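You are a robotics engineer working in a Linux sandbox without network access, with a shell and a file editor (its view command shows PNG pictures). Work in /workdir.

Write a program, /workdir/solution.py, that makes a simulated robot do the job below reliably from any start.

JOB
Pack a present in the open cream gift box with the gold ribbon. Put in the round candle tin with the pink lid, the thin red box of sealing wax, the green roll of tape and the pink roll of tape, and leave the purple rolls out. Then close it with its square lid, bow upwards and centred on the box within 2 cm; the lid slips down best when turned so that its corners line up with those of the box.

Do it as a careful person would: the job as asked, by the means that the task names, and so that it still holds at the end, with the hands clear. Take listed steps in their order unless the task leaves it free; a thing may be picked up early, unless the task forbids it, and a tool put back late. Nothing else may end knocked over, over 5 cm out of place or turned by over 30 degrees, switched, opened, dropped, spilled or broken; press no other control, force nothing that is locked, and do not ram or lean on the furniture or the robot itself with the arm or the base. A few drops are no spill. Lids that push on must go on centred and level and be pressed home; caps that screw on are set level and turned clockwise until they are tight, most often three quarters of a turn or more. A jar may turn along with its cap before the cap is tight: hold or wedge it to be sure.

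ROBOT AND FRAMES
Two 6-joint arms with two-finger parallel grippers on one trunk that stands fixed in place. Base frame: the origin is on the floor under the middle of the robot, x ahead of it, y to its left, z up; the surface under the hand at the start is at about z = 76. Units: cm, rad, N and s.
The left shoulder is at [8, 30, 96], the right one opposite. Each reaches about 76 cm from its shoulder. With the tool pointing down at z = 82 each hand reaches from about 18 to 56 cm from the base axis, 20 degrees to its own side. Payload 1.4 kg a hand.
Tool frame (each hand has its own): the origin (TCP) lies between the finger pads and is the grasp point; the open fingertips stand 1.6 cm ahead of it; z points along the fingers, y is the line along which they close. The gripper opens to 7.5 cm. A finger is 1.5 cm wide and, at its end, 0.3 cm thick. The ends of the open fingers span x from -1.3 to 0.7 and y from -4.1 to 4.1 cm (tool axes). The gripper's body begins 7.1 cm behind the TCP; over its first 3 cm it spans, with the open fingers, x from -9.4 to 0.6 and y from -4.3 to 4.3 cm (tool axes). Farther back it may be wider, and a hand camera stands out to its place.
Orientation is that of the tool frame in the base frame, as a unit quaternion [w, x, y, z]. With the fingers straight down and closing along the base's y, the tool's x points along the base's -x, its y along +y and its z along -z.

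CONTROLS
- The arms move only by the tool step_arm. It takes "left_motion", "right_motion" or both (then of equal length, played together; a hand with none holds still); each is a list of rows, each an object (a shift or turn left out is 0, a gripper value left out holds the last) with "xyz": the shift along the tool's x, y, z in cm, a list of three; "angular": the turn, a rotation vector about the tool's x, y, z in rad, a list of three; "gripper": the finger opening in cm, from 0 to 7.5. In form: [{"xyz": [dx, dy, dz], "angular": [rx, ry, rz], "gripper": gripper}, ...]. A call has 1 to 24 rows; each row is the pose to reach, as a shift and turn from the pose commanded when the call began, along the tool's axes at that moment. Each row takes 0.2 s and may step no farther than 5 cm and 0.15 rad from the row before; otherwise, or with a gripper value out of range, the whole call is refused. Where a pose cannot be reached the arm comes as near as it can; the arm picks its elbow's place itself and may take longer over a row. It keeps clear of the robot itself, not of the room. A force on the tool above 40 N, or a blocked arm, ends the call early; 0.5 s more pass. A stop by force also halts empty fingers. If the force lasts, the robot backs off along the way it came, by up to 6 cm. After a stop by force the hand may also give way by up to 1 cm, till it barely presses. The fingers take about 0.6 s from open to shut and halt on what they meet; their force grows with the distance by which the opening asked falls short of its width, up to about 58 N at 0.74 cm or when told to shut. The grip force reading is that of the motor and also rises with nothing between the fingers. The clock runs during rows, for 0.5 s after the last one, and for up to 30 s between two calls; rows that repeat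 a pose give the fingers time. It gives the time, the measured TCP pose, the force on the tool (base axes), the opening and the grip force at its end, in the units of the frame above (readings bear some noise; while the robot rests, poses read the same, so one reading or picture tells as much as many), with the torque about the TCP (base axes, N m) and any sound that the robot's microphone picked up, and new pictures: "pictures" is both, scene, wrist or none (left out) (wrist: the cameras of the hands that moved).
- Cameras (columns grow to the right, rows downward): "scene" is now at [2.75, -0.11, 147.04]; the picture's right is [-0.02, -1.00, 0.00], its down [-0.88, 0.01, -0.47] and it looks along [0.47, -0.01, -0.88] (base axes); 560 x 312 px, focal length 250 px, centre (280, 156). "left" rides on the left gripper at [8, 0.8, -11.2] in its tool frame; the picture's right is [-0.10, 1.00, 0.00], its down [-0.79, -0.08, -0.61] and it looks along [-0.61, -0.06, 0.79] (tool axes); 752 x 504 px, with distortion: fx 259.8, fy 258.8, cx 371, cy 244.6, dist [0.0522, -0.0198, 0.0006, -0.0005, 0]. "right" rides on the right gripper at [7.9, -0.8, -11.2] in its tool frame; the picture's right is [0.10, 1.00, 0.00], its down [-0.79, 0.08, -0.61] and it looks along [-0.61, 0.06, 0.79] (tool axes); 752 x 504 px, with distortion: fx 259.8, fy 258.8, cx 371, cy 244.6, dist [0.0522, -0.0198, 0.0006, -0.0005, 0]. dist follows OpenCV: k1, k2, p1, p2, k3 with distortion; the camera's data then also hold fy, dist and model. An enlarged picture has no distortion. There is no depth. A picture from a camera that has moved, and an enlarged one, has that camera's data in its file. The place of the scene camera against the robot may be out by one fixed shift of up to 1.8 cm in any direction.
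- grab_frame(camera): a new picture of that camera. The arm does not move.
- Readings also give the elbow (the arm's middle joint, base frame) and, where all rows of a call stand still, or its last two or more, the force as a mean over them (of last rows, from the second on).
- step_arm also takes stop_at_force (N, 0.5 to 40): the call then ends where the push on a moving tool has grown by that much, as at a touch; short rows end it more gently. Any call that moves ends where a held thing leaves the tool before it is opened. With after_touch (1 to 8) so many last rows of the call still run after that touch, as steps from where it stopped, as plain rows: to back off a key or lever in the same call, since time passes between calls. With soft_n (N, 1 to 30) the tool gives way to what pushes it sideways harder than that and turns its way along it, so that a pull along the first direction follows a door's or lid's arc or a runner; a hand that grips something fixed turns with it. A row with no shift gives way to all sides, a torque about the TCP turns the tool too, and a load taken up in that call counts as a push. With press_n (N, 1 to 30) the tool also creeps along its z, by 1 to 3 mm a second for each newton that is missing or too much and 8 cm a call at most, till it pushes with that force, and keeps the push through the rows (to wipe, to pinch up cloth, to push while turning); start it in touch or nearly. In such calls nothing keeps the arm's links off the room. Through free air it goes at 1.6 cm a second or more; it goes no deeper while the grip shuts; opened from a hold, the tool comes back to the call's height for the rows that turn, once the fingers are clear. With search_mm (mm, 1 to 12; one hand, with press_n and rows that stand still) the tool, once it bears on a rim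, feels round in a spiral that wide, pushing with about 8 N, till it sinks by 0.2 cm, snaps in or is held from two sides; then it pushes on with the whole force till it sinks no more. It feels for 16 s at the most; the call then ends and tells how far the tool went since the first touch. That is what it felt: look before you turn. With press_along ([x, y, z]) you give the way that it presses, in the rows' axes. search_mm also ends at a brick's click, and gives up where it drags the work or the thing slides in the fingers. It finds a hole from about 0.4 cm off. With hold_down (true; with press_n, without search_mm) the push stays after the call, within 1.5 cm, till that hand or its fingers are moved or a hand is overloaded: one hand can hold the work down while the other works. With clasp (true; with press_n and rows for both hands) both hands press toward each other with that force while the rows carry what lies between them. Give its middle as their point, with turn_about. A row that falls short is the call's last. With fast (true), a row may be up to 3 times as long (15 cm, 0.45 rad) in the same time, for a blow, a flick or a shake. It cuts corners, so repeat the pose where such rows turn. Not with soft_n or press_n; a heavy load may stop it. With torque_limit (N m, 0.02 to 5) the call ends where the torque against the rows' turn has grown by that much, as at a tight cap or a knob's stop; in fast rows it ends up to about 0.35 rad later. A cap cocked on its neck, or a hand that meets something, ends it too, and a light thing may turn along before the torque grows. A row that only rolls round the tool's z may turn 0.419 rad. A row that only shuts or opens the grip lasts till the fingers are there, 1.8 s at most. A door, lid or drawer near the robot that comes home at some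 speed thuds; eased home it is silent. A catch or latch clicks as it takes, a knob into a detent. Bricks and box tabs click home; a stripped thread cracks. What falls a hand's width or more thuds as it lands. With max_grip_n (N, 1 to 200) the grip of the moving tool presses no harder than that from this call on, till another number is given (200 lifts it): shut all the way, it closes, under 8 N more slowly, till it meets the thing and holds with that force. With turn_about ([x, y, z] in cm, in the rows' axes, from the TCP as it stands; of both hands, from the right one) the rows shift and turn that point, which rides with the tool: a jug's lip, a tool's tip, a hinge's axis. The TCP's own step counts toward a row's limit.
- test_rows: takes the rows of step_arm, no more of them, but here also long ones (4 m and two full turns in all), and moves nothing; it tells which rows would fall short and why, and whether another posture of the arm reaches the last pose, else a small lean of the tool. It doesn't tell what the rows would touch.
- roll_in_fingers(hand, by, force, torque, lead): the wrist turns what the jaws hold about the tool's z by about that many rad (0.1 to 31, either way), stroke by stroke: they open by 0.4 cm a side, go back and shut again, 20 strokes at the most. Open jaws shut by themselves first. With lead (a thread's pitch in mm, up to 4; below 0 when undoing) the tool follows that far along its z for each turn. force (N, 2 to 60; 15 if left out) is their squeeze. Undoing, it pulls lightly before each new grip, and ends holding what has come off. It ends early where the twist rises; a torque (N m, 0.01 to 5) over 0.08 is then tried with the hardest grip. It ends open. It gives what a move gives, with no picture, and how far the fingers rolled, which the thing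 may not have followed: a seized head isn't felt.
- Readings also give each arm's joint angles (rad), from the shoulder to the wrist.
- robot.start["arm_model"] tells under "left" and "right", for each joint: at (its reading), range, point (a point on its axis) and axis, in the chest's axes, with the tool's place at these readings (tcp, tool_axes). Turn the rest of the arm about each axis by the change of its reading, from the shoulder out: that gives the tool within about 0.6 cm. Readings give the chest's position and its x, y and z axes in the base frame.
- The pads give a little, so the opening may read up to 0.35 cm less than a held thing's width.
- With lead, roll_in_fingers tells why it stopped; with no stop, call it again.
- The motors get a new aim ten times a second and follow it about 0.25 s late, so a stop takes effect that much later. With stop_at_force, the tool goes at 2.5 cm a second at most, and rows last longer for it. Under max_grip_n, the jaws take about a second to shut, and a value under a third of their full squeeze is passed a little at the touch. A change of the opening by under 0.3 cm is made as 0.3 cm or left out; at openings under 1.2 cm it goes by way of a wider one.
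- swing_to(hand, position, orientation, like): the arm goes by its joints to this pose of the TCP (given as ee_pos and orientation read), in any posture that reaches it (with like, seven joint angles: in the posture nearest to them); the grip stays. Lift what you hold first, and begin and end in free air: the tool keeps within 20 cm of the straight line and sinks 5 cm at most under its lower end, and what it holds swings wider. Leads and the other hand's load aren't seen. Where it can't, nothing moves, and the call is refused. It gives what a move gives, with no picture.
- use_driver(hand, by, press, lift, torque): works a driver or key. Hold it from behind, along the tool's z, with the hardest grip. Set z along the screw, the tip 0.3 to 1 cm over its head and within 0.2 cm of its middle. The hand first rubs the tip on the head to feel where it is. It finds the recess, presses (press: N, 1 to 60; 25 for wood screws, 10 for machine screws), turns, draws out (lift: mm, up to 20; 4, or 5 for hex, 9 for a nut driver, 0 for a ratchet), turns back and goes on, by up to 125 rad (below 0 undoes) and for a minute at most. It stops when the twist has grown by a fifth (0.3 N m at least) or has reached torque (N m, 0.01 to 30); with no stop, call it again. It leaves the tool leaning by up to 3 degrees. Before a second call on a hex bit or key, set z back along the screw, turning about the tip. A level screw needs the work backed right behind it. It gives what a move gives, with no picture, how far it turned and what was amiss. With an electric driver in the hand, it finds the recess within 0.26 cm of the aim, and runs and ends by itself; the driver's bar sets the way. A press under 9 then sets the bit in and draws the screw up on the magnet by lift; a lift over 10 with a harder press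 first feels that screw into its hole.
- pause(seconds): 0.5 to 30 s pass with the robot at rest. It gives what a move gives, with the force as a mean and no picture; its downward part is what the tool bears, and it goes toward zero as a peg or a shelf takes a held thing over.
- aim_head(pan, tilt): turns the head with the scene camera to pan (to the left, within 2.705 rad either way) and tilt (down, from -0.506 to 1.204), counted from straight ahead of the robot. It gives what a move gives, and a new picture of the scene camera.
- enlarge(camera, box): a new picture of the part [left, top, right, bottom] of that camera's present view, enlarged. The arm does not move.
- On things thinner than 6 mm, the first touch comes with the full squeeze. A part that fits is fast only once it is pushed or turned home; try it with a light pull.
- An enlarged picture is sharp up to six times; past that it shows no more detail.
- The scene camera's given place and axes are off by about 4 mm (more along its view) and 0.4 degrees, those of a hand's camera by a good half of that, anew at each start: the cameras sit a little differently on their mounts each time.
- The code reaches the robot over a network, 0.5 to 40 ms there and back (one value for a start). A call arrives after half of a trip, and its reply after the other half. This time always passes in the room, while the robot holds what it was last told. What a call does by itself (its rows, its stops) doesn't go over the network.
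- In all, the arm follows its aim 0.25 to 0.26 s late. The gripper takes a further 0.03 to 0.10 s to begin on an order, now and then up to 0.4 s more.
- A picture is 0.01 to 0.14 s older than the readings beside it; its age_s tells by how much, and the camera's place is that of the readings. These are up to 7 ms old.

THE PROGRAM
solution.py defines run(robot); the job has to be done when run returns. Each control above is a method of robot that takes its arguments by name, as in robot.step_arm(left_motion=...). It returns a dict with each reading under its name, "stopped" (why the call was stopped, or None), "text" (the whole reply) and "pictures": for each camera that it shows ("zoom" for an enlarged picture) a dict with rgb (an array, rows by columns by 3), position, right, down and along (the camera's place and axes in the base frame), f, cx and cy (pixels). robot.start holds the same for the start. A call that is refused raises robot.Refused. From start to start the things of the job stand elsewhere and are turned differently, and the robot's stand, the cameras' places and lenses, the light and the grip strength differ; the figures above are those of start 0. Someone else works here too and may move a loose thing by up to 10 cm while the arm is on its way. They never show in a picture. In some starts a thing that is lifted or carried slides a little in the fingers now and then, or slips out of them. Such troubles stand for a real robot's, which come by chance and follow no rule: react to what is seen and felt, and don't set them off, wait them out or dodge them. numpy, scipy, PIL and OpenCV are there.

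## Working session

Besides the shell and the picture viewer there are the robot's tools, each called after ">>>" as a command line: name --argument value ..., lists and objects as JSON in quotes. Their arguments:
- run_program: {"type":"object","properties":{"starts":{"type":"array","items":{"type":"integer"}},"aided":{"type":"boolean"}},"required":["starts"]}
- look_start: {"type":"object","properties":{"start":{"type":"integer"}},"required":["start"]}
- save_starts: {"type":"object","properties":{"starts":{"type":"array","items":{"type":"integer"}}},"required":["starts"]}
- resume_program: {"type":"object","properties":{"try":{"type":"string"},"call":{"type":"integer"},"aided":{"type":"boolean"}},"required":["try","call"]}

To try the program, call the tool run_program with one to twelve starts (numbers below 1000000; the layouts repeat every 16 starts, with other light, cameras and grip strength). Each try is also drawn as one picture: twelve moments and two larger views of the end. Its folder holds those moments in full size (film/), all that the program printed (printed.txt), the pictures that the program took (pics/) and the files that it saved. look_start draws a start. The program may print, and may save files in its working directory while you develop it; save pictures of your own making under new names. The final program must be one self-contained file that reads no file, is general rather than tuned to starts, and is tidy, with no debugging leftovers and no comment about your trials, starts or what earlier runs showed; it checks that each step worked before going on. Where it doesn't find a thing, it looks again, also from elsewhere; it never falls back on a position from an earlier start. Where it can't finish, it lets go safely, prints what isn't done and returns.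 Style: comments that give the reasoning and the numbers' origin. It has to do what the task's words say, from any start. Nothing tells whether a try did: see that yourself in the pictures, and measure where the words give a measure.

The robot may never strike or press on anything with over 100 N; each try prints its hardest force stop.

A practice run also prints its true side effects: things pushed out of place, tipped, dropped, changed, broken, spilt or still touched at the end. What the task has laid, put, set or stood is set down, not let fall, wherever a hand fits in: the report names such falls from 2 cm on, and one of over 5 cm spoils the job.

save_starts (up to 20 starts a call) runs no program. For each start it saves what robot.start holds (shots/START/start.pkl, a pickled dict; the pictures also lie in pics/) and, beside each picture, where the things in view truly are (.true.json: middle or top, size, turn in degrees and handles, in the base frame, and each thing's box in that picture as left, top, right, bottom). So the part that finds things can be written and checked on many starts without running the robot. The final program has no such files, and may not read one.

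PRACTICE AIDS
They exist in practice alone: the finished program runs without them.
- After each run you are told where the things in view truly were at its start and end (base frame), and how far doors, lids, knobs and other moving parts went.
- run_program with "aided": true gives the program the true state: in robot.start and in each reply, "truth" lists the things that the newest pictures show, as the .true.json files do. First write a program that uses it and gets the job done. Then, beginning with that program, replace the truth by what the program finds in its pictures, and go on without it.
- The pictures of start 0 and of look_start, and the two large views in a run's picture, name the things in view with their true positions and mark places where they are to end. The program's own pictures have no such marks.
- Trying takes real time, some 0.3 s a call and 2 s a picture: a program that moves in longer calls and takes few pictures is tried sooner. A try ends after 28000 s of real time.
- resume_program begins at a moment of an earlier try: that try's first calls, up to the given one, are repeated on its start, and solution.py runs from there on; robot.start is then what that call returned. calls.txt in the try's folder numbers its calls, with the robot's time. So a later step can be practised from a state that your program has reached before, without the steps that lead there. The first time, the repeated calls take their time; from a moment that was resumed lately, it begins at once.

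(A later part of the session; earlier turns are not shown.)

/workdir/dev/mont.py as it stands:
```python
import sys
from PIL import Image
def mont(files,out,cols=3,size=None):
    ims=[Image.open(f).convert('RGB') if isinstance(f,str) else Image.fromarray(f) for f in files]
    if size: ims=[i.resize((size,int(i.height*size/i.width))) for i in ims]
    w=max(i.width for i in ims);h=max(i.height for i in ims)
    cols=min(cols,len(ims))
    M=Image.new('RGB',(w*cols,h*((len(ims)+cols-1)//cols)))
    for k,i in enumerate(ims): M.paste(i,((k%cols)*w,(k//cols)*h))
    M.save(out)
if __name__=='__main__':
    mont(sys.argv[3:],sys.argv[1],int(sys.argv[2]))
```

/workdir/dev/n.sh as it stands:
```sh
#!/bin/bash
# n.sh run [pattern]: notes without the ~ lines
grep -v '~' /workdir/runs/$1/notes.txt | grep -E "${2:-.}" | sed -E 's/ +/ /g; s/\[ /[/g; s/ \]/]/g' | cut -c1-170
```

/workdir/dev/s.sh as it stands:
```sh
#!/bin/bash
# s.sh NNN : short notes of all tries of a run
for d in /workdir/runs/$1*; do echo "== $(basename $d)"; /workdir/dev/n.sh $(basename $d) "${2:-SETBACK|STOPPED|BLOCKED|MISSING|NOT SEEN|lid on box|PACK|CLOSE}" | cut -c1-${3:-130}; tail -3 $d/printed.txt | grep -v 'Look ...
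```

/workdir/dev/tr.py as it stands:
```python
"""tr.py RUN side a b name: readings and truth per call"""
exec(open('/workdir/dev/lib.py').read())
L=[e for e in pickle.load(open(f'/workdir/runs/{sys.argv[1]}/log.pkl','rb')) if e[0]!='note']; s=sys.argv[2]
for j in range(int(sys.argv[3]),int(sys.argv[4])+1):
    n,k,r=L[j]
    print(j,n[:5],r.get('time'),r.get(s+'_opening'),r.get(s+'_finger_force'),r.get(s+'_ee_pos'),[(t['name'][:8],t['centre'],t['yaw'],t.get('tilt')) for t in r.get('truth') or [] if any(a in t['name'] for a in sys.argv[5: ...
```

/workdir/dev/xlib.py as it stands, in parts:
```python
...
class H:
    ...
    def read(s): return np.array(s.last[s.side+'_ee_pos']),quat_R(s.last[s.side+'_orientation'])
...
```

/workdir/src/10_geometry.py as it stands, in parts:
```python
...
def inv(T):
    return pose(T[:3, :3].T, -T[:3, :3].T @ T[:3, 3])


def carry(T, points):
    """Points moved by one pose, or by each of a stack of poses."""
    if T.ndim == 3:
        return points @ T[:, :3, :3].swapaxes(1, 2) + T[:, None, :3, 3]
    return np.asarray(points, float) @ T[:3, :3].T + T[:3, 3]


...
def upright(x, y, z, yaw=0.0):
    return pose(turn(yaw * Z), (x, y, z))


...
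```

>>> run_program --starts '[200,201,202,203,204,205,206,207,208,209,210,211]' --aided true

```text
start 200: the program ran to its end; ended at 288 s after 192 calls; force stops 0; side effects: none; picture: runs/025_start200/film.png
truly, at the start (base frame, cm): rose candle tin middle [50.0, 13.0, 76.8], turned -90.0 degrees; gift box middle [39.0, -10.4, 80.8], turned 53.0 degrees; sealing wax box middle [42.1, 16.5, 78.3], turned -171.0 degrees; washi tape roll middle [24.6, 13.2, 76.7], turned 91.0 degrees; washi tape roll middle [25.8, -12.7, 76.7], turned -68.0 degrees; box lid middle [34.0, -33.2, 78.6], turned -24.0 degrees; polishing block middle [45.0, 35.0, 78.6], turned -90.0 degrees; sticker pack middle [54.6, -25.5, 81.7], turned -90.0 degrees; polish tin lid middle [45.0, 44.5, 78.3], turned -90.0 degrees; eraser middle [53.5, 27.5, 76.6], turned -20.0 degrees; beeswax polish tin middle [45.0, 44.5, 77.3], turned -90.0 degrees; sticker pack middle [57.4, -25.0, 81.9], turned -90.0 degrees; sticker pack middle [58.8, -24.5, 82.1], turned -90.0 degrees; sticker pack middle [60.2, -23.7, 81.7], turned -90.0 degrees; rose tin lid middle [50.0, 13.0, 77.4], turned -90.0 degrees; tape drawer middle [43.0, -31.0, 65.9], slid to 0.0 (shut 0.0, open 30.0)
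truly, at the end (base frame, cm): rose candle tin middle [36.4, -10.4, 77.2], turned -106.0 degrees; gift box middle [39.3, -10.3, 80.8], turned 53.0 degrees; sealing wax box middle [41.4, -11.4, 78.7], turned 168.0 degrees; washi tape roll middle [37.1, -9.0, 80.5], turned -75.0 degrees; box lid middle [39.3, -10.4, 85.7], turned 53.0 degrees; polish tin lid middle [45.0, 44.5, 78.3], turned -90.0 degrees; polishing block middle [45.0, 35.0, 78.6], turned -90.0 degrees; beeswax polish tin middle [45.0, 44.5, 77.3], turned -90.0 degrees; duster middle [48.5, 57.5, 80.6], turned 0.0 degrees; kraft card middle [55.0, -47.0, 76.0], turned -93.0 degrees; eraser middle [53.5, 27.5, 76.6], turned -20.0 degrees; sticker pack middle [54.6, -25.5, 81.7], turned -90.0 degrees; tester pad middle [58.8, 37.0, 76.3], turned -86.0 degrees; wooden rubber stamp middle [54.0, -60.0, 79.9], turned -90.0 degrees; sticker pack middle [57.4, -25.0, 81.9], turned -90.0 degrees; sticker pack middle [58.8, -24.5, 82.1], turned -90.0 degrees
truly, parts that move: tape drawer slides from 0 (shut) to 300 (open) mm: 0 at the start, 0 to 0 on the way, 0 at the end; card drawer slides from 0 (shut) to 300 (open) mm: 0 at the start, 0 to 0 on the way, 0 at the end; bow notebook cover turns from 0 (shut) to 180 (open) degrees: -0 at the start, -0 to -0 on the way, -0 at the end
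Done: the four presents are in the box and its lid is on.

start 201: the program ran to its end; ended at 357 s after 236 calls; force stops 0; side effects: none; picture: runs/025_start201/film.png
truly, at the start (base frame, cm): rose candle tin middle [60.0, 18.0, 76.8], turned -90.0 degrees; gift box middle [57.9, 2.3, 80.8], turned -99.0 degrees; sealing wax box middle [46.9, 23.7, 78.3], turned -85.0 degrees; washi tape roll middle [38.5, 4.9, 76.7], turned -109.0 degrees; washi tape roll middle [38.8, -7.6, 76.7], turned -34.0 degrees; box lid middle [46.1, -33.6, 78.6], turned -166.0 degrees; polishing block middle [55.0, 40.0, 78.6], turned -90.0 degrees; rose tin lid middle [60.0, 18.0, 77.4], turned -90.0 degrees; card drawer middle [53.0, 28.3, 65.9], slid to 0.0 (shut 0.0, open 30.0); tape drawer middle [53.0, -26.0, 65.9], slid to 0.0 (shut 0.0, open 30.0); polish tin lid middle [55.0, 49.5, 78.3], turned -90.0 degrees; eraser middle [63.5, 32.5, 76.6], turned -20.0 degrees; beeswax polish tin middle [55.0, 49.5, 77.3], turned -90.0 degrees; sticker pack middle [64.6, -20.5, 81.7], turned -90.0 degrees; sticker pack middle [67.4, -20.0, 81.9], turned -90.0 degrees; kraft card middle [65.0, -42.0, 76.0], turned -93.0 degrees
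truly, at the end (base frame, cm): gift box middle [66.0, 0.6, 80.8], turned -93.0 degrees; box lid middle [65.9, 0.6, 85.7], turned 177.0 degrees; polishing block middle [55.0, 40.0, 78.6], turned -90.0 degrees; polish tin lid middle [55.0, 49.5, 78.3], turned -90.0 degrees; beeswax polish tin middle [55.0, 49.5, 77.3], turned -90.0 degrees; duster middle [58.5, 62.5, 80.6], turned 0.0 degrees; eraser middle [63.5, 32.5, 76.6], turned -20.0 degrees; wooden rubber stamp middle [64.0, -55.0, 79.9], turned -90.0 degrees; kraft card middle [65.0, -42.0, 76.0], turned -93.0 degrees; card drawer middle [53.0, 28.3, 65.9], slid to 0.0 (shut 0.0, open 30.0); tester pad middle [68.8, 42.0, 76.3], turned -86.0 degrees; sticker pack middle [64.6, -20.5, 81.7], turned -90.0 degrees; tape drawer middle [53.0, -26.0, 65.9], slid to 0.0 (shut 0.0, open 30.0); sticker pack middle [67.4, -20.0, 81.9], turned -90.0 degrees; sticker pack middle [68.8, -19.5, 82.1], turned -90.0 degrees; ink pad middle [69.0, -68.0, 76.8], turned -90.0 degrees
truly, parts that move: card drawer slides from 0 (shut) to 300 (open) mm: 0 at the start, 0 to 0 on the way, 0 at the end; tape drawer slides from 0 (shut) to 300 (open) mm: 0 at the start, 0 to 0 on the way, 0 at the end; bow notebook cover turns from 0 (shut) to 180 (open) degrees: -0 at the start, -0 to -0 on the way, -0 at the end; top checked notebook cover turns from 0 (shut) to 180 (open) degrees: -0 at the start, -0 to -0 on the way, -0 at the end; top pink notebook cover turns from 0 (shut) to 180 (open) degrees: -0 at the start, -0 to -0 on the way, -0 at the end
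Looking again: the right hand's camera didn't find the box where it was
Done: the four presents are in the box and its lid is on.

start 202: the program ran to its end; ended at 287 s after 192 calls; force stops 0; side effects: none; picture: runs/025_start202/film.png
truly, at the start (base frame, cm): gift box middle [52.8, -6.9, 80.8], turned 96.0 degrees; sealing wax box middle [47.8, 10.7, 78.3], turned 128.0 degrees; washi tape roll middle [35.5, 4.3, 76.7], turned 120.0 degrees; washi tape roll middle [40.4, -9.5, 76.7], turned -115.0 degrees; box lid middle [40.5, -28.9, 78.6], turned 54.0 degrees; polishing block middle [55.0, 35.0, 78.6], turned -90.0 degrees; polish tin lid middle [55.0, 44.5, 78.3], turned -90.0 degrees; beeswax polish tin middle [55.0, 44.5, 77.3], turned -90.0 degrees; tape drawer middle [53.0, -31.0, 65.9], slid to 0.0 (shut 0.0, open 30.0); sticker pack middle [64.6, -25.5, 81.7], turned -90.0 degrees; eraser middle [63.5, 27.5, 76.6], turned -20.0 degrees; card drawer middle [53.0, 23.3, 65.9], slid to 0.0 (shut 0.0, open 30.0); rose tin lid middle [60.0, 13.0, 77.4], turned -90.0 degrees; sticker pack middle [67.4, -25.0, 81.9], turned -90.0 degrees; sticker pack middle [68.8, -24.5, 82.1], turned -90.0 degrees; duster middle [58.5, 57.5, 80.6], turned 0.0 degrees
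truly, at the end (base frame, cm): gift box middle [53.1, -6.1, 80.8], turned 97.0 degrees; sealing wax box middle [52.5, -4.0, 78.7], turned 120.0 degrees; washi tape roll middle [55.4, -8.9, 79.0], turned 81.0 degrees; washi tape roll middle [55.2, -9.1, 80.5], turned -178.0 degrees; box lid middle [53.0, -6.1, 85.7], turned 7.0 degrees; polish tin lid middle [55.0, 44.5, 78.3], turned -90.0 degrees; polishing block middle [55.0, 35.0, 78.6], turned -90.0 degrees; beeswax polish tin middle [55.0, 44.5, 77.3], turned -90.0 degrees; duster middle [58.5, 57.5, 80.6], turned 0.0 degrees; kraft card middle [65.0, -47.0, 76.0], turned -93.0 degrees; eraser middle [63.5, 27.5, 76.6], turned -20.0 degrees; sticker pack middle [64.6, -25.5, 81.7], turned -90.0 degrees; wooden rubber stamp middle [64.0, -60.0, 79.9], turned -90.0 degrees; tape drawer middle [53.0, -31.0, 65.9], slid to 0.0 (shut 0.0, open 30.0); tester pad middle [68.8, 37.0, 76.3], turned -86.0 degrees; sticker pack middle [67.4, -25.0, 81.9], turned -90.0 degrees
truly, parts that move: tape drawer slides from 0 (shut) to 300 (open) mm: 0 at the start, 0 to 0 on the way, 0 at the end; card drawer slides from 0 (shut) to 300 (open) mm: 0 at the start, 0 to 0 on the way, 0 at the end; bow notebook cover turns from 0 (shut) to 180 (open) degrees: -0 at the start, -0 to -0 on the way, -0 at the end
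Done: the four presents are in the box and its lid is on.

start 203: the program ran to its end; ended at 292 s after 206 calls; force stops 0; side effects: none; picture: runs/025_start203/film.png
truly, at the start (base frame, cm): rose candle tin middle [60.0, 18.0, 76.8], turned -90.0 degrees; gift box middle [54.1, 3.7, 80.8], turned -97.0 degrees; sealing wax box middle [38.1, 16.1, 78.3], turned -74.0 degrees; washi tape roll middle [48.9, 17.0, 76.7], turned -87.0 degrees; washi tape roll middle [36.9, -4.8, 76.7], turned 82.0 degrees; box lid middle [39.3, -20.5, 78.6], turned 92.0 degrees; rose tin lid middle [60.0, 18.0, 77.4], turned -90.0 degrees; card drawer middle [53.0, 28.3, 65.9], slid to 0.0 (shut 0.0, open 30.0); tape drawer middle [53.0, -26.0, 65.9], slid to 0.0 (shut 0.0, open 30.0); eraser middle [63.5, 32.5, 76.6], turned -20.0 degrees; polish tin lid middle [55.0, 49.5, 78.3], turned -90.0 degrees; beeswax polish tin middle [55.0, 49.5, 77.3], turned -90.0 degrees; sticker pack middle [64.6, -20.5, 81.7], turned -90.0 degrees; sticker pack middle [67.4, -20.0, 81.9], turned -90.0 degrees; kraft card middle [65.0, -42.0, 76.0], turned -93.0 degrees; sticker pack middle [68.8, -19.5, 82.1], turned -90.0 degrees
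truly, at the end (base frame, cm): gift box middle [54.3, 3.2, 80.8], turned -98.0 degrees; box lid middle [54.2, 3.2, 85.7], turned 172.0 degrees; polishing block middle [55.0, 40.0, 78.6], turned -90.0 degrees; polish tin lid middle [55.0, 49.5, 78.3], turned -90.0 degrees; beeswax polish tin middle [55.0, 49.5, 77.3], turned -90.0 degrees; duster middle [58.5, 62.5, 80.6], turned 0.0 degrees; eraser middle [63.5, 32.5, 76.6], turned -20.0 degrees; kraft card middle [65.0, -42.0, 76.0], turned -93.0 degrees; wooden rubber stamp middle [64.0, -55.0, 79.9], turned -90.0 degrees; tester pad middle [68.8, 42.0, 76.3], turned -86.0 degrees; card drawer middle [53.0, 28.3, 65.9], slid to 0.0 (shut 0.0, open 30.0); sticker pack middle [64.6, -20.5, 81.7], turned -90.0 degrees; tape drawer middle [53.0, -26.0, 65.9], slid to 0.0 (shut 0.0, open 30.0); sticker pack middle [67.4, -20.0, 81.9], turned -90.0 degrees; sticker pack middle [68.8, -19.5, 82.1], turned -90.0 degrees; sticker pack middle [70.2, -18.7, 81.7], turned -90.0 degrees
truly, parts that move: card drawer slides from 0 (shut) to 300 (open) mm: 0 at the start, 0 to 0 on the way, 0 at the end; tape drawer slides from 0 (shut) to 300 (open) mm: 0 at the start, 0 to 0 on the way, 0 at the end; bow notebook cover turns from 0 (shut) to 180 (open) degrees: -0 at the start, -0 to -0 on the way, -0 at the end
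Looking again: stopped in row 4 (left hand): the held thing left the tool
Done: the four presents are in the box and its lid is on.

start 204: the program ran to its end; ended at 311 s after 210 calls; force stops 0; side effects: none; picture: runs/025_start204/film.png
truly, at the start (base frame, cm): rose candle tin middle [50.0, 23.0, 76.8], turned -90.0 degrees; gift box middle [43.5, 2.2, 80.8], turned -178.0 degrees; sealing wax box middle [32.8, 28.9, 78.3], turned -132.0 degrees; washi tape roll middle [31.6, 5.6, 76.7], turned -40.0 degrees; washi tape roll middle [32.7, -1.6, 76.7], turned 103.0 degrees; box lid middle [33.6, -28.7, 78.6], turned -110.0 degrees; rose tin lid middle [50.0, 23.0, 77.4], turned -90.0 degrees; polishing block middle [45.0, 45.0, 78.6], turned -90.0 degrees; eraser middle [53.5, 37.5, 76.6], turned -20.0 degrees; kraft card middle [55.0, -37.0, 76.0], turned -93.0 degrees; sticker pack middle [54.6, -15.5, 81.7], turned -90.0 degrees; card drawer middle [43.0, 33.3, 65.9], slid to 0.0 (shut 0.0, open 30.0); sticker pack middle [57.4, -15.0, 81.9], turned -90.0 degrees; tape drawer middle [43.0, -21.0, 65.9], slid to 0.0 (shut 0.0, open 30.0); sticker pack middle [58.8, -14.5, 82.1], turned -90.0 degrees; wooden rubber stamp middle [54.0, -50.0, 79.9], turned -90.0 degrees
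truly, at the end (base frame, cm): rose candle tin middle [45.9, 5.4, 77.2], turned -98.0 degrees; gift box middle [43.9, 2.8, 80.8], turned -179.0 degrees; sealing wax box middle [43.6, 1.2, 78.7], turned -114.0 degrees; washi tape roll middle [47.1, 5.3, 79.0], turned 35.0 degrees; box lid middle [43.8, 2.8, 85.7], turned -179.0 degrees; polishing block middle [45.0, 45.0, 78.6], turned -90.0 degrees; polish tin lid middle [45.0, 54.5, 78.3], turned -90.0 degrees; wooden rubber stamp middle [54.0, -50.0, 79.9], turned -90.0 degrees; beeswax polish tin middle [45.0, 54.5, 77.3], turned -90.0 degrees; eraser middle [53.5, 37.5, 76.6], turned -20.0 degrees; kraft card middle [55.0, -37.0, 76.0], turned -93.0 degrees; tester pad middle [58.8, 47.0, 76.3], turned -86.0 degrees; card drawer middle [43.0, 33.3, 65.9], slid to 0.0 (shut 0.0, open 30.0); duster middle [48.5, 67.5, 80.6], turned 0.0 degrees; ink pad middle [59.0, -63.0, 76.8], turned -90.0 degrees; sticker pack middle [54.6, -15.5, 81.7], turned -90.0 degrees
truly, parts that move: card drawer slides from 0 (shut) to 300 (open) mm: 0 at the start, 0 to 0 on the way, 0 at the end; tape drawer slides from 0 (shut) to 300 (open) mm: 0 at the start, 0 to 0 on the way, 0 at the end; bow notebook cover turns from 0 (shut) to 180 (open) degrees: -0 at the start, -0 to -0 on the way, -0 at the end
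Looking again: the lid isn't where it was
Done: the four presents are in the box and its lid is on.

start 205: the program ran to its end; ended at 317 s after 203 calls; force stops 0; side effects: none; picture: runs/025_start205/film.png
truly, at the start (base frame, cm): rose candle tin middle [50.0, 13.0, 76.8], turned -90.0 degrees; gift box middle [49.4, -1.6, 80.8], turned 62.0 degrees; sealing wax box middle [41.0, 21.6, 78.3], turned -80.0 degrees; washi tape roll middle [34.9, -2.1, 76.7], turned 44.0 degrees; washi tape roll middle [25.9, -16.7, 76.7], turned 159.0 degrees; box lid middle [36.4, -40.0, 78.6], turned -43.0 degrees; polishing block middle [45.0, 35.0, 78.6], turned -90.0 degrees; sticker pack middle [54.6, -25.5, 81.7], turned -90.0 degrees; polish tin lid middle [45.0, 44.5, 78.3], turned -90.0 degrees; eraser middle [53.5, 27.5, 76.6], turned -20.0 degrees; beeswax polish tin middle [45.0, 44.5, 77.3], turned -90.0 degrees; sticker pack middle [57.4, -25.0, 81.9], turned -90.0 degrees; sticker pack middle [58.8, -24.5, 82.1], turned -90.0 degrees; sticker pack middle [60.2, -23.7, 81.7], turned -90.0 degrees; tape drawer middle [43.0, -31.0, 65.9], slid to 0.0 (shut 0.0, open 30.0); rose tin lid middle [50.0, 13.0, 77.4], turned -90.0 degrees
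truly, at the end (base frame, cm): rose candle tin middle [51.3, -4.5, 77.2], turned -35.0 degrees; gift box middle [49.9, -1.4, 80.8], turned 62.0 degrees; sealing wax box middle [50.7, 0.8, 78.7], turned -105.0 degrees; washi tape roll middle [49.9, -4.4, 79.0], turned -28.0 degrees; washi tape roll middle [50.0, -4.6, 80.5], turned 141.0 degrees; box lid middle [49.9, -1.5, 85.7], turned 62.0 degrees; polish tin lid middle [45.0, 44.5, 78.3], turned -90.0 degrees; beeswax polish tin middle [45.0, 44.5, 77.3], turned -90.0 degrees; polishing block middle [45.0, 35.0, 78.6], turned -90.0 degrees; duster middle [48.5, 57.5, 80.6], turned 0.0 degrees; kraft card middle [55.0, -47.0, 76.0], turned -93.0 degrees; sticker pack middle [54.6, -25.5, 81.7], turned -90.0 degrees; sticker pack middle [57.4, -25.0, 81.9], turned -90.0 degrees; sticker pack middle [58.8, -24.5, 82.1], turned -90.0 degrees; eraser middle [53.5, 27.5, 76.6], turned -20.0 degrees; tester pad middle [58.8, 37.0, 76.3], turned -86.0 degrees
truly, parts that move: tape drawer slides from 0 (shut) to 300 (open) mm: 0 at the start, 0 to 0 on the way, 0 at the end; card drawer slides from 0 (shut) to 300 (open) mm: 0 at the start, 0 to 0 on the way, 0 at the end; bow notebook cover turns from 0 (shut) to 180 (open) degrees: -0 at the start, -0 to -0 on the way, -0 at the end
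Looking again: the lid isn't where it was
Done: the four presents are in the box and its lid is on.

start 206: the program ran to its end; ended at 330 s after 226 calls; force stops 0; side effects: none; picture: runs/025_start206/film.png
truly, at the start (base frame, cm): rose candle tin middle [60.0, 18.0, 76.8], turned -90.0 degrees; gift box middle [54.5, 1.6, 80.8], turned 157.0 degrees; sealing wax box middle [40.0, 23.2, 78.3], turned -66.0 degrees; washi tape roll middle [51.9, 14.4, 76.7], turned 10.0 degrees; washi tape roll middle [36.8, -5.1, 76.7], turned 71.0 degrees; box lid middle [50.1, -25.6, 78.6], turned -108.0 degrees; rose tin lid middle [60.0, 18.0, 77.4], turned -90.0 degrees; card drawer middle [53.0, 28.3, 65.9], slid to 0.0 (shut 0.0, open 30.0); polish tin lid middle [55.0, 49.5, 78.3], turned -90.0 degrees; tape drawer middle [53.0, -26.0, 65.9], slid to 0.0 (shut 0.0, open 30.0); eraser middle [63.5, 32.5, 76.6], turned -20.0 degrees; beeswax polish tin middle [55.0, 49.5, 77.3], turned -90.0 degrees; sticker pack middle [64.6, -20.5, 81.7], turned -90.0 degrees; sticker pack middle [67.4, -20.0, 81.9], turned -90.0 degrees; kraft card middle [65.0, -42.0, 76.0], turned -93.0 degrees; sticker pack middle [68.8, -19.5, 82.1], turned -90.0 degrees
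truly, at the end (base frame, cm): gift box middle [54.9, 1.9, 80.8], turned 157.0 degrees; sealing wax box middle [53.5, -0.2, 78.7], turned -128.0 degrees; washi tape roll middle [58.3, 2.2, 79.0], turned 141.0 degrees; washi tape roll middle [58.2, 2.5, 80.5], turned 65.0 degrees; box lid middle [54.8, 1.8, 85.7], turned -113.0 degrees; polishing block middle [55.0, 40.0, 78.6], turned -90.0 degrees; polish tin lid middle [55.0, 49.5, 78.3], turned -90.0 degrees; beeswax polish tin middle [55.0, 49.5, 77.3], turned -90.0 degrees; duster middle [58.5, 62.5, 80.6], turned 0.0 degrees; eraser middle [63.5, 32.5, 76.6], turned -20.0 degrees; wooden rubber stamp middle [64.0, -55.0, 79.9], turned -90.0 degrees; kraft card middle [65.0, -42.0, 76.0], turned -93.0 degrees; card drawer middle [53.0, 28.3, 65.9], slid to 0.0 (shut 0.0, open 30.0); tester pad middle [68.8, 42.0, 76.3], turned -86.0 degrees; tape drawer middle [53.0, -26.0, 65.9], slid to 0.0 (shut 0.0, open 30.0); sticker pack middle [64.6, -20.5, 81.7], turned -90.0 degrees
truly, parts that move: card drawer slides from 0 (shut) to 300 (open) mm: 0 at the start, 0 to 0 on the way, 0 at the end; tape drawer slides from 0 (shut) to 300 (open) mm: 0 at the start, 0 to 0 on the way, 0 at the end; bow notebook cover turns from 0 (shut) to 180 (open) degrees: -0 at the start, -0 to -0 on the way, -0 at the end
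Looking again: the green tape has been moved
Done: the four presents are in the box and its lid is on.

start 207: the program ran to its end; ended at 316 s after 213 calls; force stops 0; side effects: none; picture: runs/025_start207/film.png
truly, at the start (base frame, cm): rose candle tin middle [55.0, 23.0, 76.8], turned -90.0 degrees; gift box middle [49.2, 6.5, 80.8], turned -114.0 degrees; sealing wax box middle [35.1, 30.6, 78.3], turned 48.0 degrees; washi tape roll middle [32.5, 15.5, 76.7], turned -165.0 degrees; washi tape roll middle [33.4, -10.2, 76.7], turned -15.0 degrees; box lid middle [40.6, -26.0, 78.6], turned 61.0 degrees; rose tin lid middle [55.0, 23.0, 77.4], turned -90.0 degrees; polishing block middle [50.0, 45.0, 78.6], turned -90.0 degrees; eraser middle [58.5, 37.5, 76.6], turned -20.0 degrees; card drawer middle [48.0, 33.3, 65.9], slid to 0.0 (shut 0.0, open 30.0); kraft card middle [60.0, -37.0, 76.0], turned -93.0 degrees; sticker pack middle [59.6, -15.5, 81.7], turned -90.0 degrees; tape drawer middle [48.0, -21.0, 65.9], slid to 0.0 (shut 0.0, open 30.0); sticker pack middle [62.4, -15.0, 81.9], turned -90.0 degrees; polish tin lid middle [50.0, 54.5, 78.3], turned -90.0 degrees; beeswax polish tin middle [50.0, 54.5, 77.3], turned -90.0 degrees
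truly, at the end (base frame, cm): gift box middle [49.6, 6.8, 80.8], turned -113.0 degrees; sealing wax box middle [50.1, 8.8, 78.7], turned 91.0 degrees; washi tape roll middle [49.5, 4.2, 79.0], turned 142.0 degrees; washi tape roll middle [49.5, 4.1, 80.5], turned -60.0 degrees; box lid middle [49.5, 6.7, 85.7], turned 67.0 degrees; polishing block middle [50.0, 45.0, 78.6], turned -90.0 degrees; polish tin lid middle [50.0, 54.5, 78.3], turned -90.0 degrees; beeswax polish tin middle [50.0, 54.5, 77.3], turned -90.0 degrees; wooden rubber stamp middle [59.0, -50.0, 79.9], turned -90.0 degrees; eraser middle [58.5, 37.5, 76.6], turned -20.0 degrees; kraft card middle [60.0, -37.0, 76.0], turned -93.0 degrees; duster middle [53.5, 67.5, 80.6], turned 0.0 degrees; tester pad middle [63.8, 47.0, 76.3], turned -86.0 degrees; card drawer middle [48.0, 33.3, 65.9], slid to 0.0 (shut 0.0, open 30.0); sticker pack middle [59.6, -15.5, 81.7], turned -90.0 degrees; tape drawer middle [48.0, -21.0, 65.9], slid to 0.0 (shut 0.0, open 30.0)
truly, parts that move: card drawer slides from 0 (shut) to 300 (open) mm: 0 at the start, 0 to 0 on the way, 0 at the end; tape drawer slides from 0 (shut) to 300 (open) mm: 0 at the start, 0 to 0 on the way, 0 at the end; bow notebook cover turns from 0 (shut) to 180 (open) degrees: -0 at the start, -0 to -0 on the way, -0 at the end
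Looking again: the pink tape isn't where it was
Done: the four presents are in the box and its lid is on.

start 208: the program ran to its end; ended at 272 s after 185 calls; force stops 0; side effects: none; picture: runs/025_start208/film.png
truly, at the start (base frame, cm): gift box middle [48.4, 0.8, 80.8], turned -90.0 degrees; sealing wax box middle [38.1, 16.7, 78.3], turned 61.0 degrees; washi tape roll middle [34.9, 1.8, 76.7], turned 8.0 degrees; washi tape roll middle [35.5, -7.0, 76.7], turned -22.0 degrees; box lid middle [42.1, -20.1, 78.6], turned -159.0 degrees; polishing block middle [50.0, 40.0, 78.6], turned -90.0 degrees; rose tin lid middle [55.0, 18.0, 77.4], turned -90.0 degrees; eraser middle [58.5, 32.5, 76.6], turned -20.0 degrees; sticker pack middle [59.6, -20.5, 81.7], turned -90.0 degrees; card drawer middle [48.0, 28.3, 65.9], slid to 0.0 (shut 0.0, open 30.0); polish tin lid middle [50.0, 49.5, 78.3], turned -90.0 degrees; tape drawer middle [48.0, -26.0, 65.9], slid to 0.0 (shut 0.0, open 30.0); beeswax polish tin middle [50.0, 49.5, 77.3], turned -90.0 degrees; sticker pack middle [62.4, -20.0, 81.9], turned -90.0 degrees; kraft card middle [60.0, -42.0, 76.0], turned -93.0 degrees; sticker pack middle [63.8, -19.5, 82.1], turned -90.0 degrees
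truly, at the end (base frame, cm): rose candle tin middle [51.4, 3.8, 77.2], turned -56.0 degrees; gift box middle [48.7, 1.3, 80.8], turned -90.0 degrees; sealing wax box middle [48.5, 0.0, 78.7], turned 59.0 degrees; washi tape roll middle [50.6, 4.2, 80.5], turned 22.0 degrees; box lid middle [48.7, 1.3, 85.7], turned 180.0 degrees; polishing block middle [50.0, 40.0, 78.6], turned -90.0 degrees; polish tin lid middle [50.0, 49.5, 78.3], turned -90.0 degrees; beeswax polish tin middle [50.0, 49.5, 77.3], turned -90.0 degrees; duster middle [53.5, 62.5, 80.6], turned 0.0 degrees; eraser middle [58.5, 32.5, 76.6], turned -20.0 degrees; kraft card middle [60.0, -42.0, 76.0], turned -93.0 degrees; wooden rubber stamp middle [59.0, -55.0, 79.9], turned -90.0 degrees; tester pad middle [63.8, 42.0, 76.3], turned -86.0 degrees; sticker pack middle [59.6, -20.5, 81.7], turned -90.0 degrees; card drawer middle [48.0, 28.3, 65.9], slid to 0.0 (shut 0.0, open 30.0); tape drawer middle [48.0, -26.0, 65.9], slid to 0.0 (shut 0.0, open 30.0)
truly, parts that move: card drawer slides from 0 (shut) to 300 (open) mm: 0 at the start, 0 to 0 on the way, 0 at the end; tape drawer slides from 0 (shut) to 300 (open) mm: 0 at the start, 0 to 0 on the way, 0 at the end; bow notebook cover turns from 0 (shut) to 180 (open) degrees: -0 at the start, -0 to -0 on the way, -0 at the end
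Done: the four presents are in the box and its lid is on.

start 209: the program ran to its end; ended at 319 s after 216 calls; force stops 0; side effects: none; picture: runs/025_start209/film.png
truly, at the start (base frame, cm): rose candle tin middle [60.0, 13.0, 76.8], turned -90.0 degrees; gift box middle [58.4, -4.6, 80.8], turned 59.0 degrees; sealing wax box middle [41.6, 1.6, 78.3], turned 151.0 degrees; washi tape roll middle [35.0, -8.2, 76.7], turned 160.0 degrees; washi tape roll middle [38.4, -18.8, 76.7], turned 74.0 degrees; box lid middle [52.5, -39.3, 78.6], turned -92.0 degrees; polishing block middle [55.0, 35.0, 78.6], turned -90.0 degrees; polish tin lid middle [55.0, 44.5, 78.3], turned -90.0 degrees; beeswax polish tin middle [55.0, 44.5, 77.3], turned -90.0 degrees; sticker pack middle [64.6, -25.5, 81.7], turned -90.0 degrees; tape drawer middle [53.0, -31.0, 65.9], slid to 0.0 (shut 0.0, open 30.0); eraser middle [63.5, 27.5, 76.6], turned -20.0 degrees; card drawer middle [53.0, 23.3, 65.9], slid to 0.0 (shut 0.0, open 30.0); rose tin lid middle [60.0, 13.0, 77.4], turned -90.0 degrees; sticker pack middle [67.4, -25.0, 81.9], turned -90.0 degrees; sticker pack middle [68.8, -24.5, 82.1], turned -90.0 degrees
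truly, at the end (base frame, cm): rose candle tin middle [59.9, -7.3, 77.2], turned -105.0 degrees; gift box middle [58.8, -4.1, 80.8], turned 59.0 degrees; washi tape roll middle [59.7, -6.1, 80.5], turned 101.0 degrees; box lid middle [58.8, -4.2, 85.7], turned -121.0 degrees; polish tin lid middle [55.0, 44.5, 78.3], turned -90.0 degrees; polishing block middle [55.0, 35.0, 78.6], turned -90.0 degrees; beeswax polish tin middle [55.0, 44.5, 77.3], turned -90.0 degrees; duster middle [58.5, 57.5, 80.6], turned 0.0 degrees; kraft card middle [65.0, -47.0, 76.0], turned -93.0 degrees; eraser middle [63.5, 27.5, 76.6], turned -20.0 degrees; sticker pack middle [64.6, -25.5, 81.7], turned -90.0 degrees; tape drawer middle [53.0, -31.0, 65.9], slid to 0.0 (shut 0.0, open 30.0); wooden rubber stamp middle [64.0, -60.0, 79.9], turned -90.0 degrees; tester pad middle [68.8, 37.0, 76.3], turned -86.0 degrees; sticker pack middle [67.4, -25.0, 81.9], turned -90.0 degrees; card drawer middle [53.0, 23.3, 65.9], slid to 0.0 (shut 0.0, open 30.0)
truly, parts that move: tape drawer slides from 0 (shut) to 300 (open) mm: 0 at the start, 0 to 0 on the way, 0 at the end; card drawer slides from 0 (shut) to 300 (open) mm: 0 at the start, 0 to 0 on the way, 0 at the end; bow notebook cover turns from 0 (shut) to 180 (open) degrees: -0 at the start, -0 to -0 on the way, -0 at the end
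Looking again: stopped in row 4 (left hand): the held thing left the tool
Looking again: the lid isn't where it was
Done: the four presents are in the box and its lid is on.

start 210: the program ran to its end; ended at 302 s after 193 calls; force stops 0; side effects: none; picture: runs/025_start210/film.png
truly, at the start (base frame, cm): rose candle tin middle [50.0, 18.0, 76.8], turned -90.0 degrees; gift box middle [49.2, 0.3, 80.8], turned -152.0 degrees; sealing wax box middle [27.0, 26.1, 78.3], turned -154.0 degrees; washi tape roll middle [28.4, 11.6, 76.7], turned 37.0 degrees; washi tape roll middle [27.0, -2.1, 76.7], turned 34.0 degrees; box lid middle [32.8, -21.7, 78.6], turned 82.0 degrees; polishing block middle [45.0, 40.0, 78.6], turned -90.0 degrees; eraser middle [53.5, 32.5, 76.6], turned -20.0 degrees; sticker pack middle [54.6, -20.5, 81.7], turned -90.0 degrees; rose tin lid middle [50.0, 18.0, 77.4], turned -90.0 degrees; sticker pack middle [57.4, -20.0, 81.9], turned -90.0 degrees; polish tin lid middle [45.0, 49.5, 78.3], turned -90.0 degrees; sticker pack middle [58.8, -19.5, 82.1], turned -90.0 degrees; card drawer middle [43.0, 28.3, 65.9], slid to 0.0 (shut 0.0, open 30.0); kraft card middle [55.0, -42.0, 76.0], turned -93.0 degrees; tape drawer middle [43.0, -26.0, 65.9], slid to 0.0 (shut 0.0, open 30.0)
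truly, at the end (base frame, cm): gift box middle [49.4, 0.2, 80.8], turned -152.0 degrees; box lid middle [49.4, 0.3, 85.7], turned 118.0 degrees; polishing block middle [45.0, 40.0, 78.6], turned -90.0 degrees; polish tin lid middle [45.0, 49.5, 78.3], turned -90.0 degrees; beeswax polish tin middle [45.0, 49.5, 77.3], turned -90.0 degrees; eraser middle [53.5, 32.5, 76.6], turned -20.0 degrees; kraft card middle [55.0, -42.0, 76.0], turned -93.0 degrees; wooden rubber stamp middle [54.0, -55.0, 79.9], turned -90.0 degrees; duster middle [48.5, 62.5, 80.6], turned 0.0 degrees; tester pad middle [58.8, 42.0, 76.3], turned -86.0 degrees; sticker pack middle [54.6, -20.5, 81.7], turned -90.0 degrees; card drawer middle [43.0, 28.3, 65.9], slid to 0.0 (shut 0.0, open 30.0); sticker pack middle [57.4, -20.0, 81.9], turned -90.0 degrees; sticker pack middle [58.8, -19.5, 82.1], turned -90.0 degrees; tape drawer middle [43.0, -26.0, 65.9], slid to 0.0 (shut 0.0, open 30.0); sticker pack middle [63.2, -21.8, 82.5], turned -90.0 degrees
truly, parts that move: card drawer slides from 0 (shut) to 300 (open) mm: 0 at the start, 0 to 0 on the way, 0 at the end; tape drawer slides from 0 (shut) to 300 (open) mm: 0 at the start, 0 to 0 on the way, 0 at the end; bow notebook cover turns from 0 (shut) to 180 (open) degrees: -0 at the start, -0 to -0 on the way, -0 at the end
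Done: the four presents are in the box and its lid is on.

start 211: the program ran to its end; ended at 312 s after 207 calls; force stops 0; side effects: none; picture: runs/025_start211/film.png
truly, at the start (base frame, cm): rose candle tin middle [55.0, 13.0, 76.8], turned -90.0 degrees; gift box middle [53.2, -6.9, 80.8], turned -114.0 degrees; sealing wax box middle [43.0, 14.5, 78.3], turned 163.0 degrees; washi tape roll middle [31.2, 11.6, 76.7], turned -26.0 degrees; washi tape roll middle [39.9, -5.1, 76.7], turned 112.0 degrees; box lid middle [45.0, -42.1, 78.6], turned 80.0 degrees; polishing block middle [50.0, 35.0, 78.6], turned -90.0 degrees; polish tin lid middle [50.0, 44.5, 78.3], turned -90.0 degrees; beeswax polish tin middle [50.0, 44.5, 77.3], turned -90.0 degrees; sticker pack middle [59.6, -25.5, 81.7], turned -90.0 degrees; eraser middle [58.5, 27.5, 76.6], turned -20.0 degrees; tape drawer middle [48.0, -31.0, 65.9], slid to 0.0 (shut 0.0, open 30.0); sticker pack middle [62.4, -25.0, 81.9], turned -90.0 degrees; card drawer middle [48.0, 23.3, 65.9], slid to 0.0 (shut 0.0, open 30.0); sticker pack middle [63.8, -24.5, 82.1], turned -90.0 degrees; rose tin lid middle [55.0, 13.0, 77.4], turned -90.0 degrees
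truly, at the end (base frame, cm): gift box middle [53.4, -6.6, 80.8], turned -114.0 degrees; sealing wax box middle [54.0, -4.7, 78.7], turned 92.0 degrees; washi tape roll middle [53.7, -9.2, 79.0], turned -17.0 degrees; washi tape roll middle [54.1, -9.8, 80.5], turned 98.0 degrees; box lid middle [53.4, -6.7, 85.7], turned -114.0 degrees; polish tin lid middle [50.0, 44.5, 78.3], turned -90.0 degrees; polishing block middle [50.0, 35.0, 78.6], turned -90.0 degrees; beeswax polish tin middle [50.0, 44.5, 77.3], turned -90.0 degrees; duster middle [53.5, 57.5, 80.6], turned 0.0 degrees; kraft card middle [60.0, -47.0, 76.0], turned -93.0 degrees; sticker pack middle [59.6, -25.5, 81.7], turned -90.0 degrees; eraser middle [58.5, 27.5, 76.6], turned -20.0 degrees; wooden rubber stamp middle [59.0, -60.0, 79.9], turned -90.0 degrees; tester pad middle [63.8, 37.0, 76.3], turned -86.0 degrees; sticker pack middle [62.4, -25.0, 81.9], turned -90.0 degrees; tape drawer middle [48.0, -31.0, 65.9], slid to 0.0 (shut 0.0, open 30.0)
truly, parts that move: tape drawer slides from 0 (shut) to 300 (open) mm: 0 at the start, 0 to 0 on the way, 0 at the end; card drawer slides from 0 (shut) to 300 (open) mm: 0 at the start, 0 to 0 on the way, 0 at the end; bow notebook cover turns from 0 (shut) to 180 (open) degrees: -0 at the start, -0 to -0 on the way, -0 at the end
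Done: the four presents are in the box and its lid is on.
```

```bash
cd /workdir; dev/s.sh 025 'RELAY|BLOCKED|NOT SEEN|MISSING|lid on box|lid sunk' 120 | grep -v Done; grep -h "in box" runs/025*/notes.txt | awk -F'[][]' '{print $6}' | sort -n | head -5; python3 dev/span.py 025 | tail -14
```

```text
== 025_start200
[185] lid sunk [-0.41 -0.13 -0.02 0. 0.02 0.]
[192] lid on box [-0.31 0.45 7.88] 2.68 1.04 [0.99] [0.97] [0.2] True
== 025_start201
[201] RELAY 2.44 0.41 0. [40. -15. 76.] left
[229] lid sunk [0.04 -0.2 -0.27 -0. 0. -0.01]
[236] lid on box [0.06 0.35 7.22] 0.55 -89.58 [0.86] [1.] [0.29] True
== 025_start202
[185] lid sunk [-0.33 -0.16 0.09 -0.01 0.02 0.01]
[192] lid on box [-0.39 0.06 7.34] 0.4 -0.3 [0.86] [0.95] [0.22] True
== 025_start203
[199] lid sunk [0.1 0.34 -0.26 0.02 -0.06 0.11]
[206] lid on box [-0. 0.4 7.34] 1.04 -89.7 [0.86] [1.] [0.22] True
== 025_start204
[203] lid sunk [-0.12 -0.09 0.18 -0.01 0.02 0.]
[210] lid on box [-0.13 -0.01 7.11] 0.68 0.05 [0.82] [1.] [0.27] True
== 025_start205
[196] lid sunk [-0.03 0.07 0.38 -0. 0.01 -0.01]
[203] lid on box [-0.12 0.11 7.2] 1.29 0.33 [0.79] [1.] [0.33] True
== 025_start206
[219] lid sunk [-0.29 -0.23 -0.12 -0. 0.02 -0.01]
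[226] lid on box [-0.11 0.09 7.14] 0.91 0.07 [0.76] [1.] [0.34] True
== 025_start207
[206] lid sunk [-0.08 0.05 0.4 0. 0. 0.01]
[213] lid on box [-0.04 -0.01 6.97] 0.64 0.01 [0.7] [1.] [0.34] True
== 025_start208
[178] lid sunk [-0.56 -0.21 -0.25 0. 0.06 0.02]
[185] lid on box [-0.18 -0.01 7.15] 0.32 0.2 [0.85] [1.] [0.27] True
== 025_start209
[209] lid sunk [-0.28 0.09 -0.09 -0. 0.01 0.]
[216] lid on box [-0.34 0.41 7.58] 0.4 0.29 [0.8] [1.] [0.35] True
== 025_start210
[186] lid sunk [-0.19 0.3 -0.13 0.03 0.03 -0.02]
[193] lid on box [-0.11 -0.04 7.13] 0.39 -89.55 [0.8] [0.95] [0.33] True
== 025_start211
[200] lid sunk [-0.19 -0.03 0.15 -0. 0.01 0.]
[207] lid on box [-0.28 0.68 7.87] 1.62 0.58 [0.91] [1.] [0.22] True
0.7
0.71
0.76
0.78
0.79
025_start200 left open 7.1 play [0.82 2.03] gaps [0.65 0.48 0.17 1.55] tilt 23 yaw -5 roll -14 at [-1.87  3.08]
025_start201 left open 7.11 play [0.72 2.71] gaps [ 0.18 -0.05  0.53  2.76] tilt 51 yaw -12 roll -13 at [-1.71 -1.38]
025_start202 left open 7.09 play [2.75 0.87] gaps [1.33 0.41 1.42 0.46] tilt 41 yaw -10 roll -13 at [ 1.25 -1.75]Traceback (most recent call last):
  File "/workdir/dev/span.py", line 19, in <module>
    inner=BOX_HALF-BOX_WALL; g=np.r_[inner-P[:,:2].max(0),inner+P[:,:2].min(0)]
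                                           ~~~~~~~~~~~^^^
    return umr_maximum(a, axis, None, out, keepdims, initial, where)
ValueError: zero-size array to reduction operation maximum which has no identity
```

View /workdir/runs/025_start201/film.png

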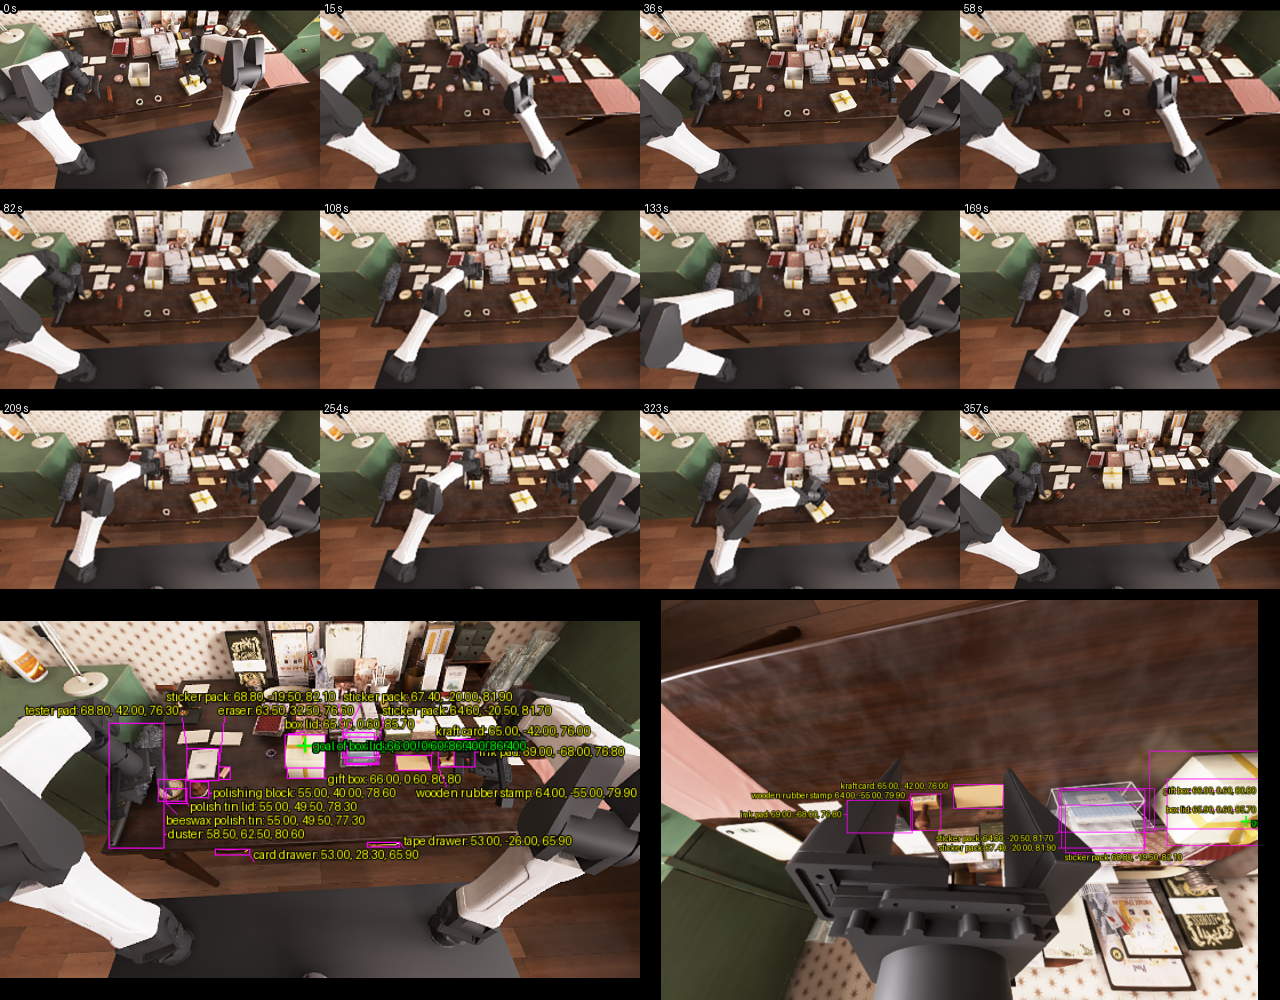

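```bash
cd /workdir && cat > /tmp/q.py <<'E'
exec(open('/workdir/dev/lib.py').read())
import re
R=[]
for d in sorted(glob.glob('/workdir/runs/02[1-5]*')):
    N=open(d+'/notes.txt').read().split('\n')
    sv=[l for l in N if 'survey gift box' in l]; lo=[l for l in N if 'lid on box' in l]
    if not lo: continue
    nums=lambda s:[float(x) for x in re.findall(r'-?\d+\.?\d*',s)]
    b=nums(sv[-1])[1:]; l=nums(lo[-1])[1:]
    B=upright(b[0],b[1],76,np.radians(b[2])); sight=carry(inv(B),[2.75,0,147])-l[:3]; off=np.array(l[:3])-7.1*Z
    R.append((np.linalg.norm(np.cross(off,sight))/np.linalg.norm(sight),off[2],l[3],l[5],l[6]))
R=np.array(R); print(len(R)); print(np.percentile(R,[0,10,50,90,100],axis=0)); print(np.sort(R[:,0])[-6:])
E
python3 /tmp/q.py; awk -F'[][]' '$2>=180 && $2<=200' runs/025_start203/notes.txt | grep -v '~' | cut -c1-150 | grep -v settle; python3 dev/tr.py 025_start203 left 186 202 'gift box' 'box lid' | cut -c1-200 | grep -v grab_
```

```text
42
[[ 0.06 -0.18  0.3   0.68  0.73]
 [ 0.09  0.01  0.4   0.76  0.95]
 [ 0.14  0.27  0.82  0.84  1.  ]
 [ 0.18  0.77  1.68  0.97  1.  ]
 [ 0.19  1.    2.68  1.    1.  ]]
[0.18 0.18 0.18 0.19 0.19 0.19]
[181] shut lid 1.72 16.5
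[182]   hold [ 0.12 -0.02 -0.04] [ 4.45 -0.35  4.49] [0.82] [0.93] 1.72
[184]   hold [ 0.01 -0.   -0.  ] [ 0.01 -0.02  0.02] [0.82] [0.93] 1.72
[186]   hold [-0.   -0.01  0.01] [-0.23 -0.11  0.02] [0.67] [0.93] 1.72
[193] lid step [-0.17 -0.02 -0.29]
[195] lid step [ 0.   -0.02 -0.2 ]
[197] lid step [0.12 0.04 0.14]
[199]   hold [0.03 0.05 0.18] [-4.32 -3.1  -4.39] [0.7] [0.93] 1.55
[199] lid sunk [ 0.1   0.34 -0.26  0.02 -0.06  0.11]
187 step_ 267.9 1.72 16.7 [51.72, 4.92, 93.66] [('gift box', [54.1, 3.7, 80.8], -97.0, 0), ('box lid', [52.7, 5.0, 90.6], 173.0, 11)] []
188 step_ 268.6 1.72 16.3 [51.77, 5.02, 93.36] [('gift box', [54.1, 3.7, 80.8], -97.0, 0), ('box lid', [52.8, 5.1, 90.3], 173.0, 10)] []
189 step_ 269.3 1.72 16.6 [51.76, 4.96, 93.46] [('gift box', [54.1, 3.7, 80.8], -97.0, 0), ('box lid', [52.7, 5.0, 90.3], 173.0, 10)] []
190 step_ 270.0 1.72 16.4 [51.91, 4.87, 93.91] [('gift box', [54.1, 3.7, 80.8], -97.0, 0), ('box lid', [52.9, 4.9, 90.7], 173.0, 11)] []
191 step_ 272.4 1.56 16.3 [51.99, 4.79, 92.31] [('gift box', [54.1, 3.7, 80.8], -97.0, 0), ('box lid', [53.1, 4.9, 89.1], -180.0, 13)] []
192 step_ 273.1 1.56 16.5 [51.84, 4.9, 91.79] [('gift box', [54.1, 3.7, 80.8], -97.0, 0), ('box lid', [52.8, 4.9, 88.6], -180.0, 13)] []
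193 step_ 273.9 1.56 16.5 [51.7, 4.84, 91.79] [('gift box', [54.1, 3.7, 80.8], -97.0, 0), ('box lid', [52.8, 5.1, 88.6], -180.0, 13)] []
194 step_ 275.6 1.55 16.5 [52.89, 4.62, 91.89] [('gift box', [54.4, 3.6, 80.8], -96.0, 0), ('box lid', [53.8, 4.6, 88.7], 179.0, 12)] []
195 step_ 276.3 1.55 16.4 [53.41, 4.66, 91.87] [('gift box', [54.9, 3.6, 80.8], -94.0, 0), ('box lid', [54.3, 4.6, 88.6], 179.0, 12)] []
196 step_ 278.0 1.55 16.2 [53.37, 3.59, 91.91] [('gift box', [55.1, 3.4, 80.8], -92.0, 0), ('box lid', [54.5, 3.9, 88.7], -180.0, 12)] []
197 step_ 278.7 1.55 16.9 [53.32, 3.17, 92.23] [('gift box', [55.0, 3.1, 80.8], -91.0, 0), ('box lid', [54.5, 3.5, 89.0], -180.0, 13)] []
198 step_ 281.8 1.55 16.7 [54.35, 1.85, 89.71] [('gift box', [55.2, 2.8, 80.8], -91.0, 0), ('box lid', [55.2, 2.7, 86.4], 179.0, 4)] []
200 step_ 283.3 1.55 17.0 [54.03, 2.5, 89.31] [('gift box', [54.6, 2.8, 80.8], -96.0, 0), ('box lid', [54.6, 2.9, 86.0], 173.0, 2)] []
201 step_ 284.1 1.55 16.2 [53.64, 2.87, 89.22] [('gift box', [54.3, 3.2, 80.8], -98.0, 0), ('box lid', [54.2, 3.2, 85.8], 172.0, 1)] []
202 step_ 285.4 3.95 0.1 [53.44, 2.96, 89.07] [('gift box', [54.3, 3.2, 80.8], -98.0, 0), ('box lid', [54.2, 3.2, 85.7], 172.0, 0)] []
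```

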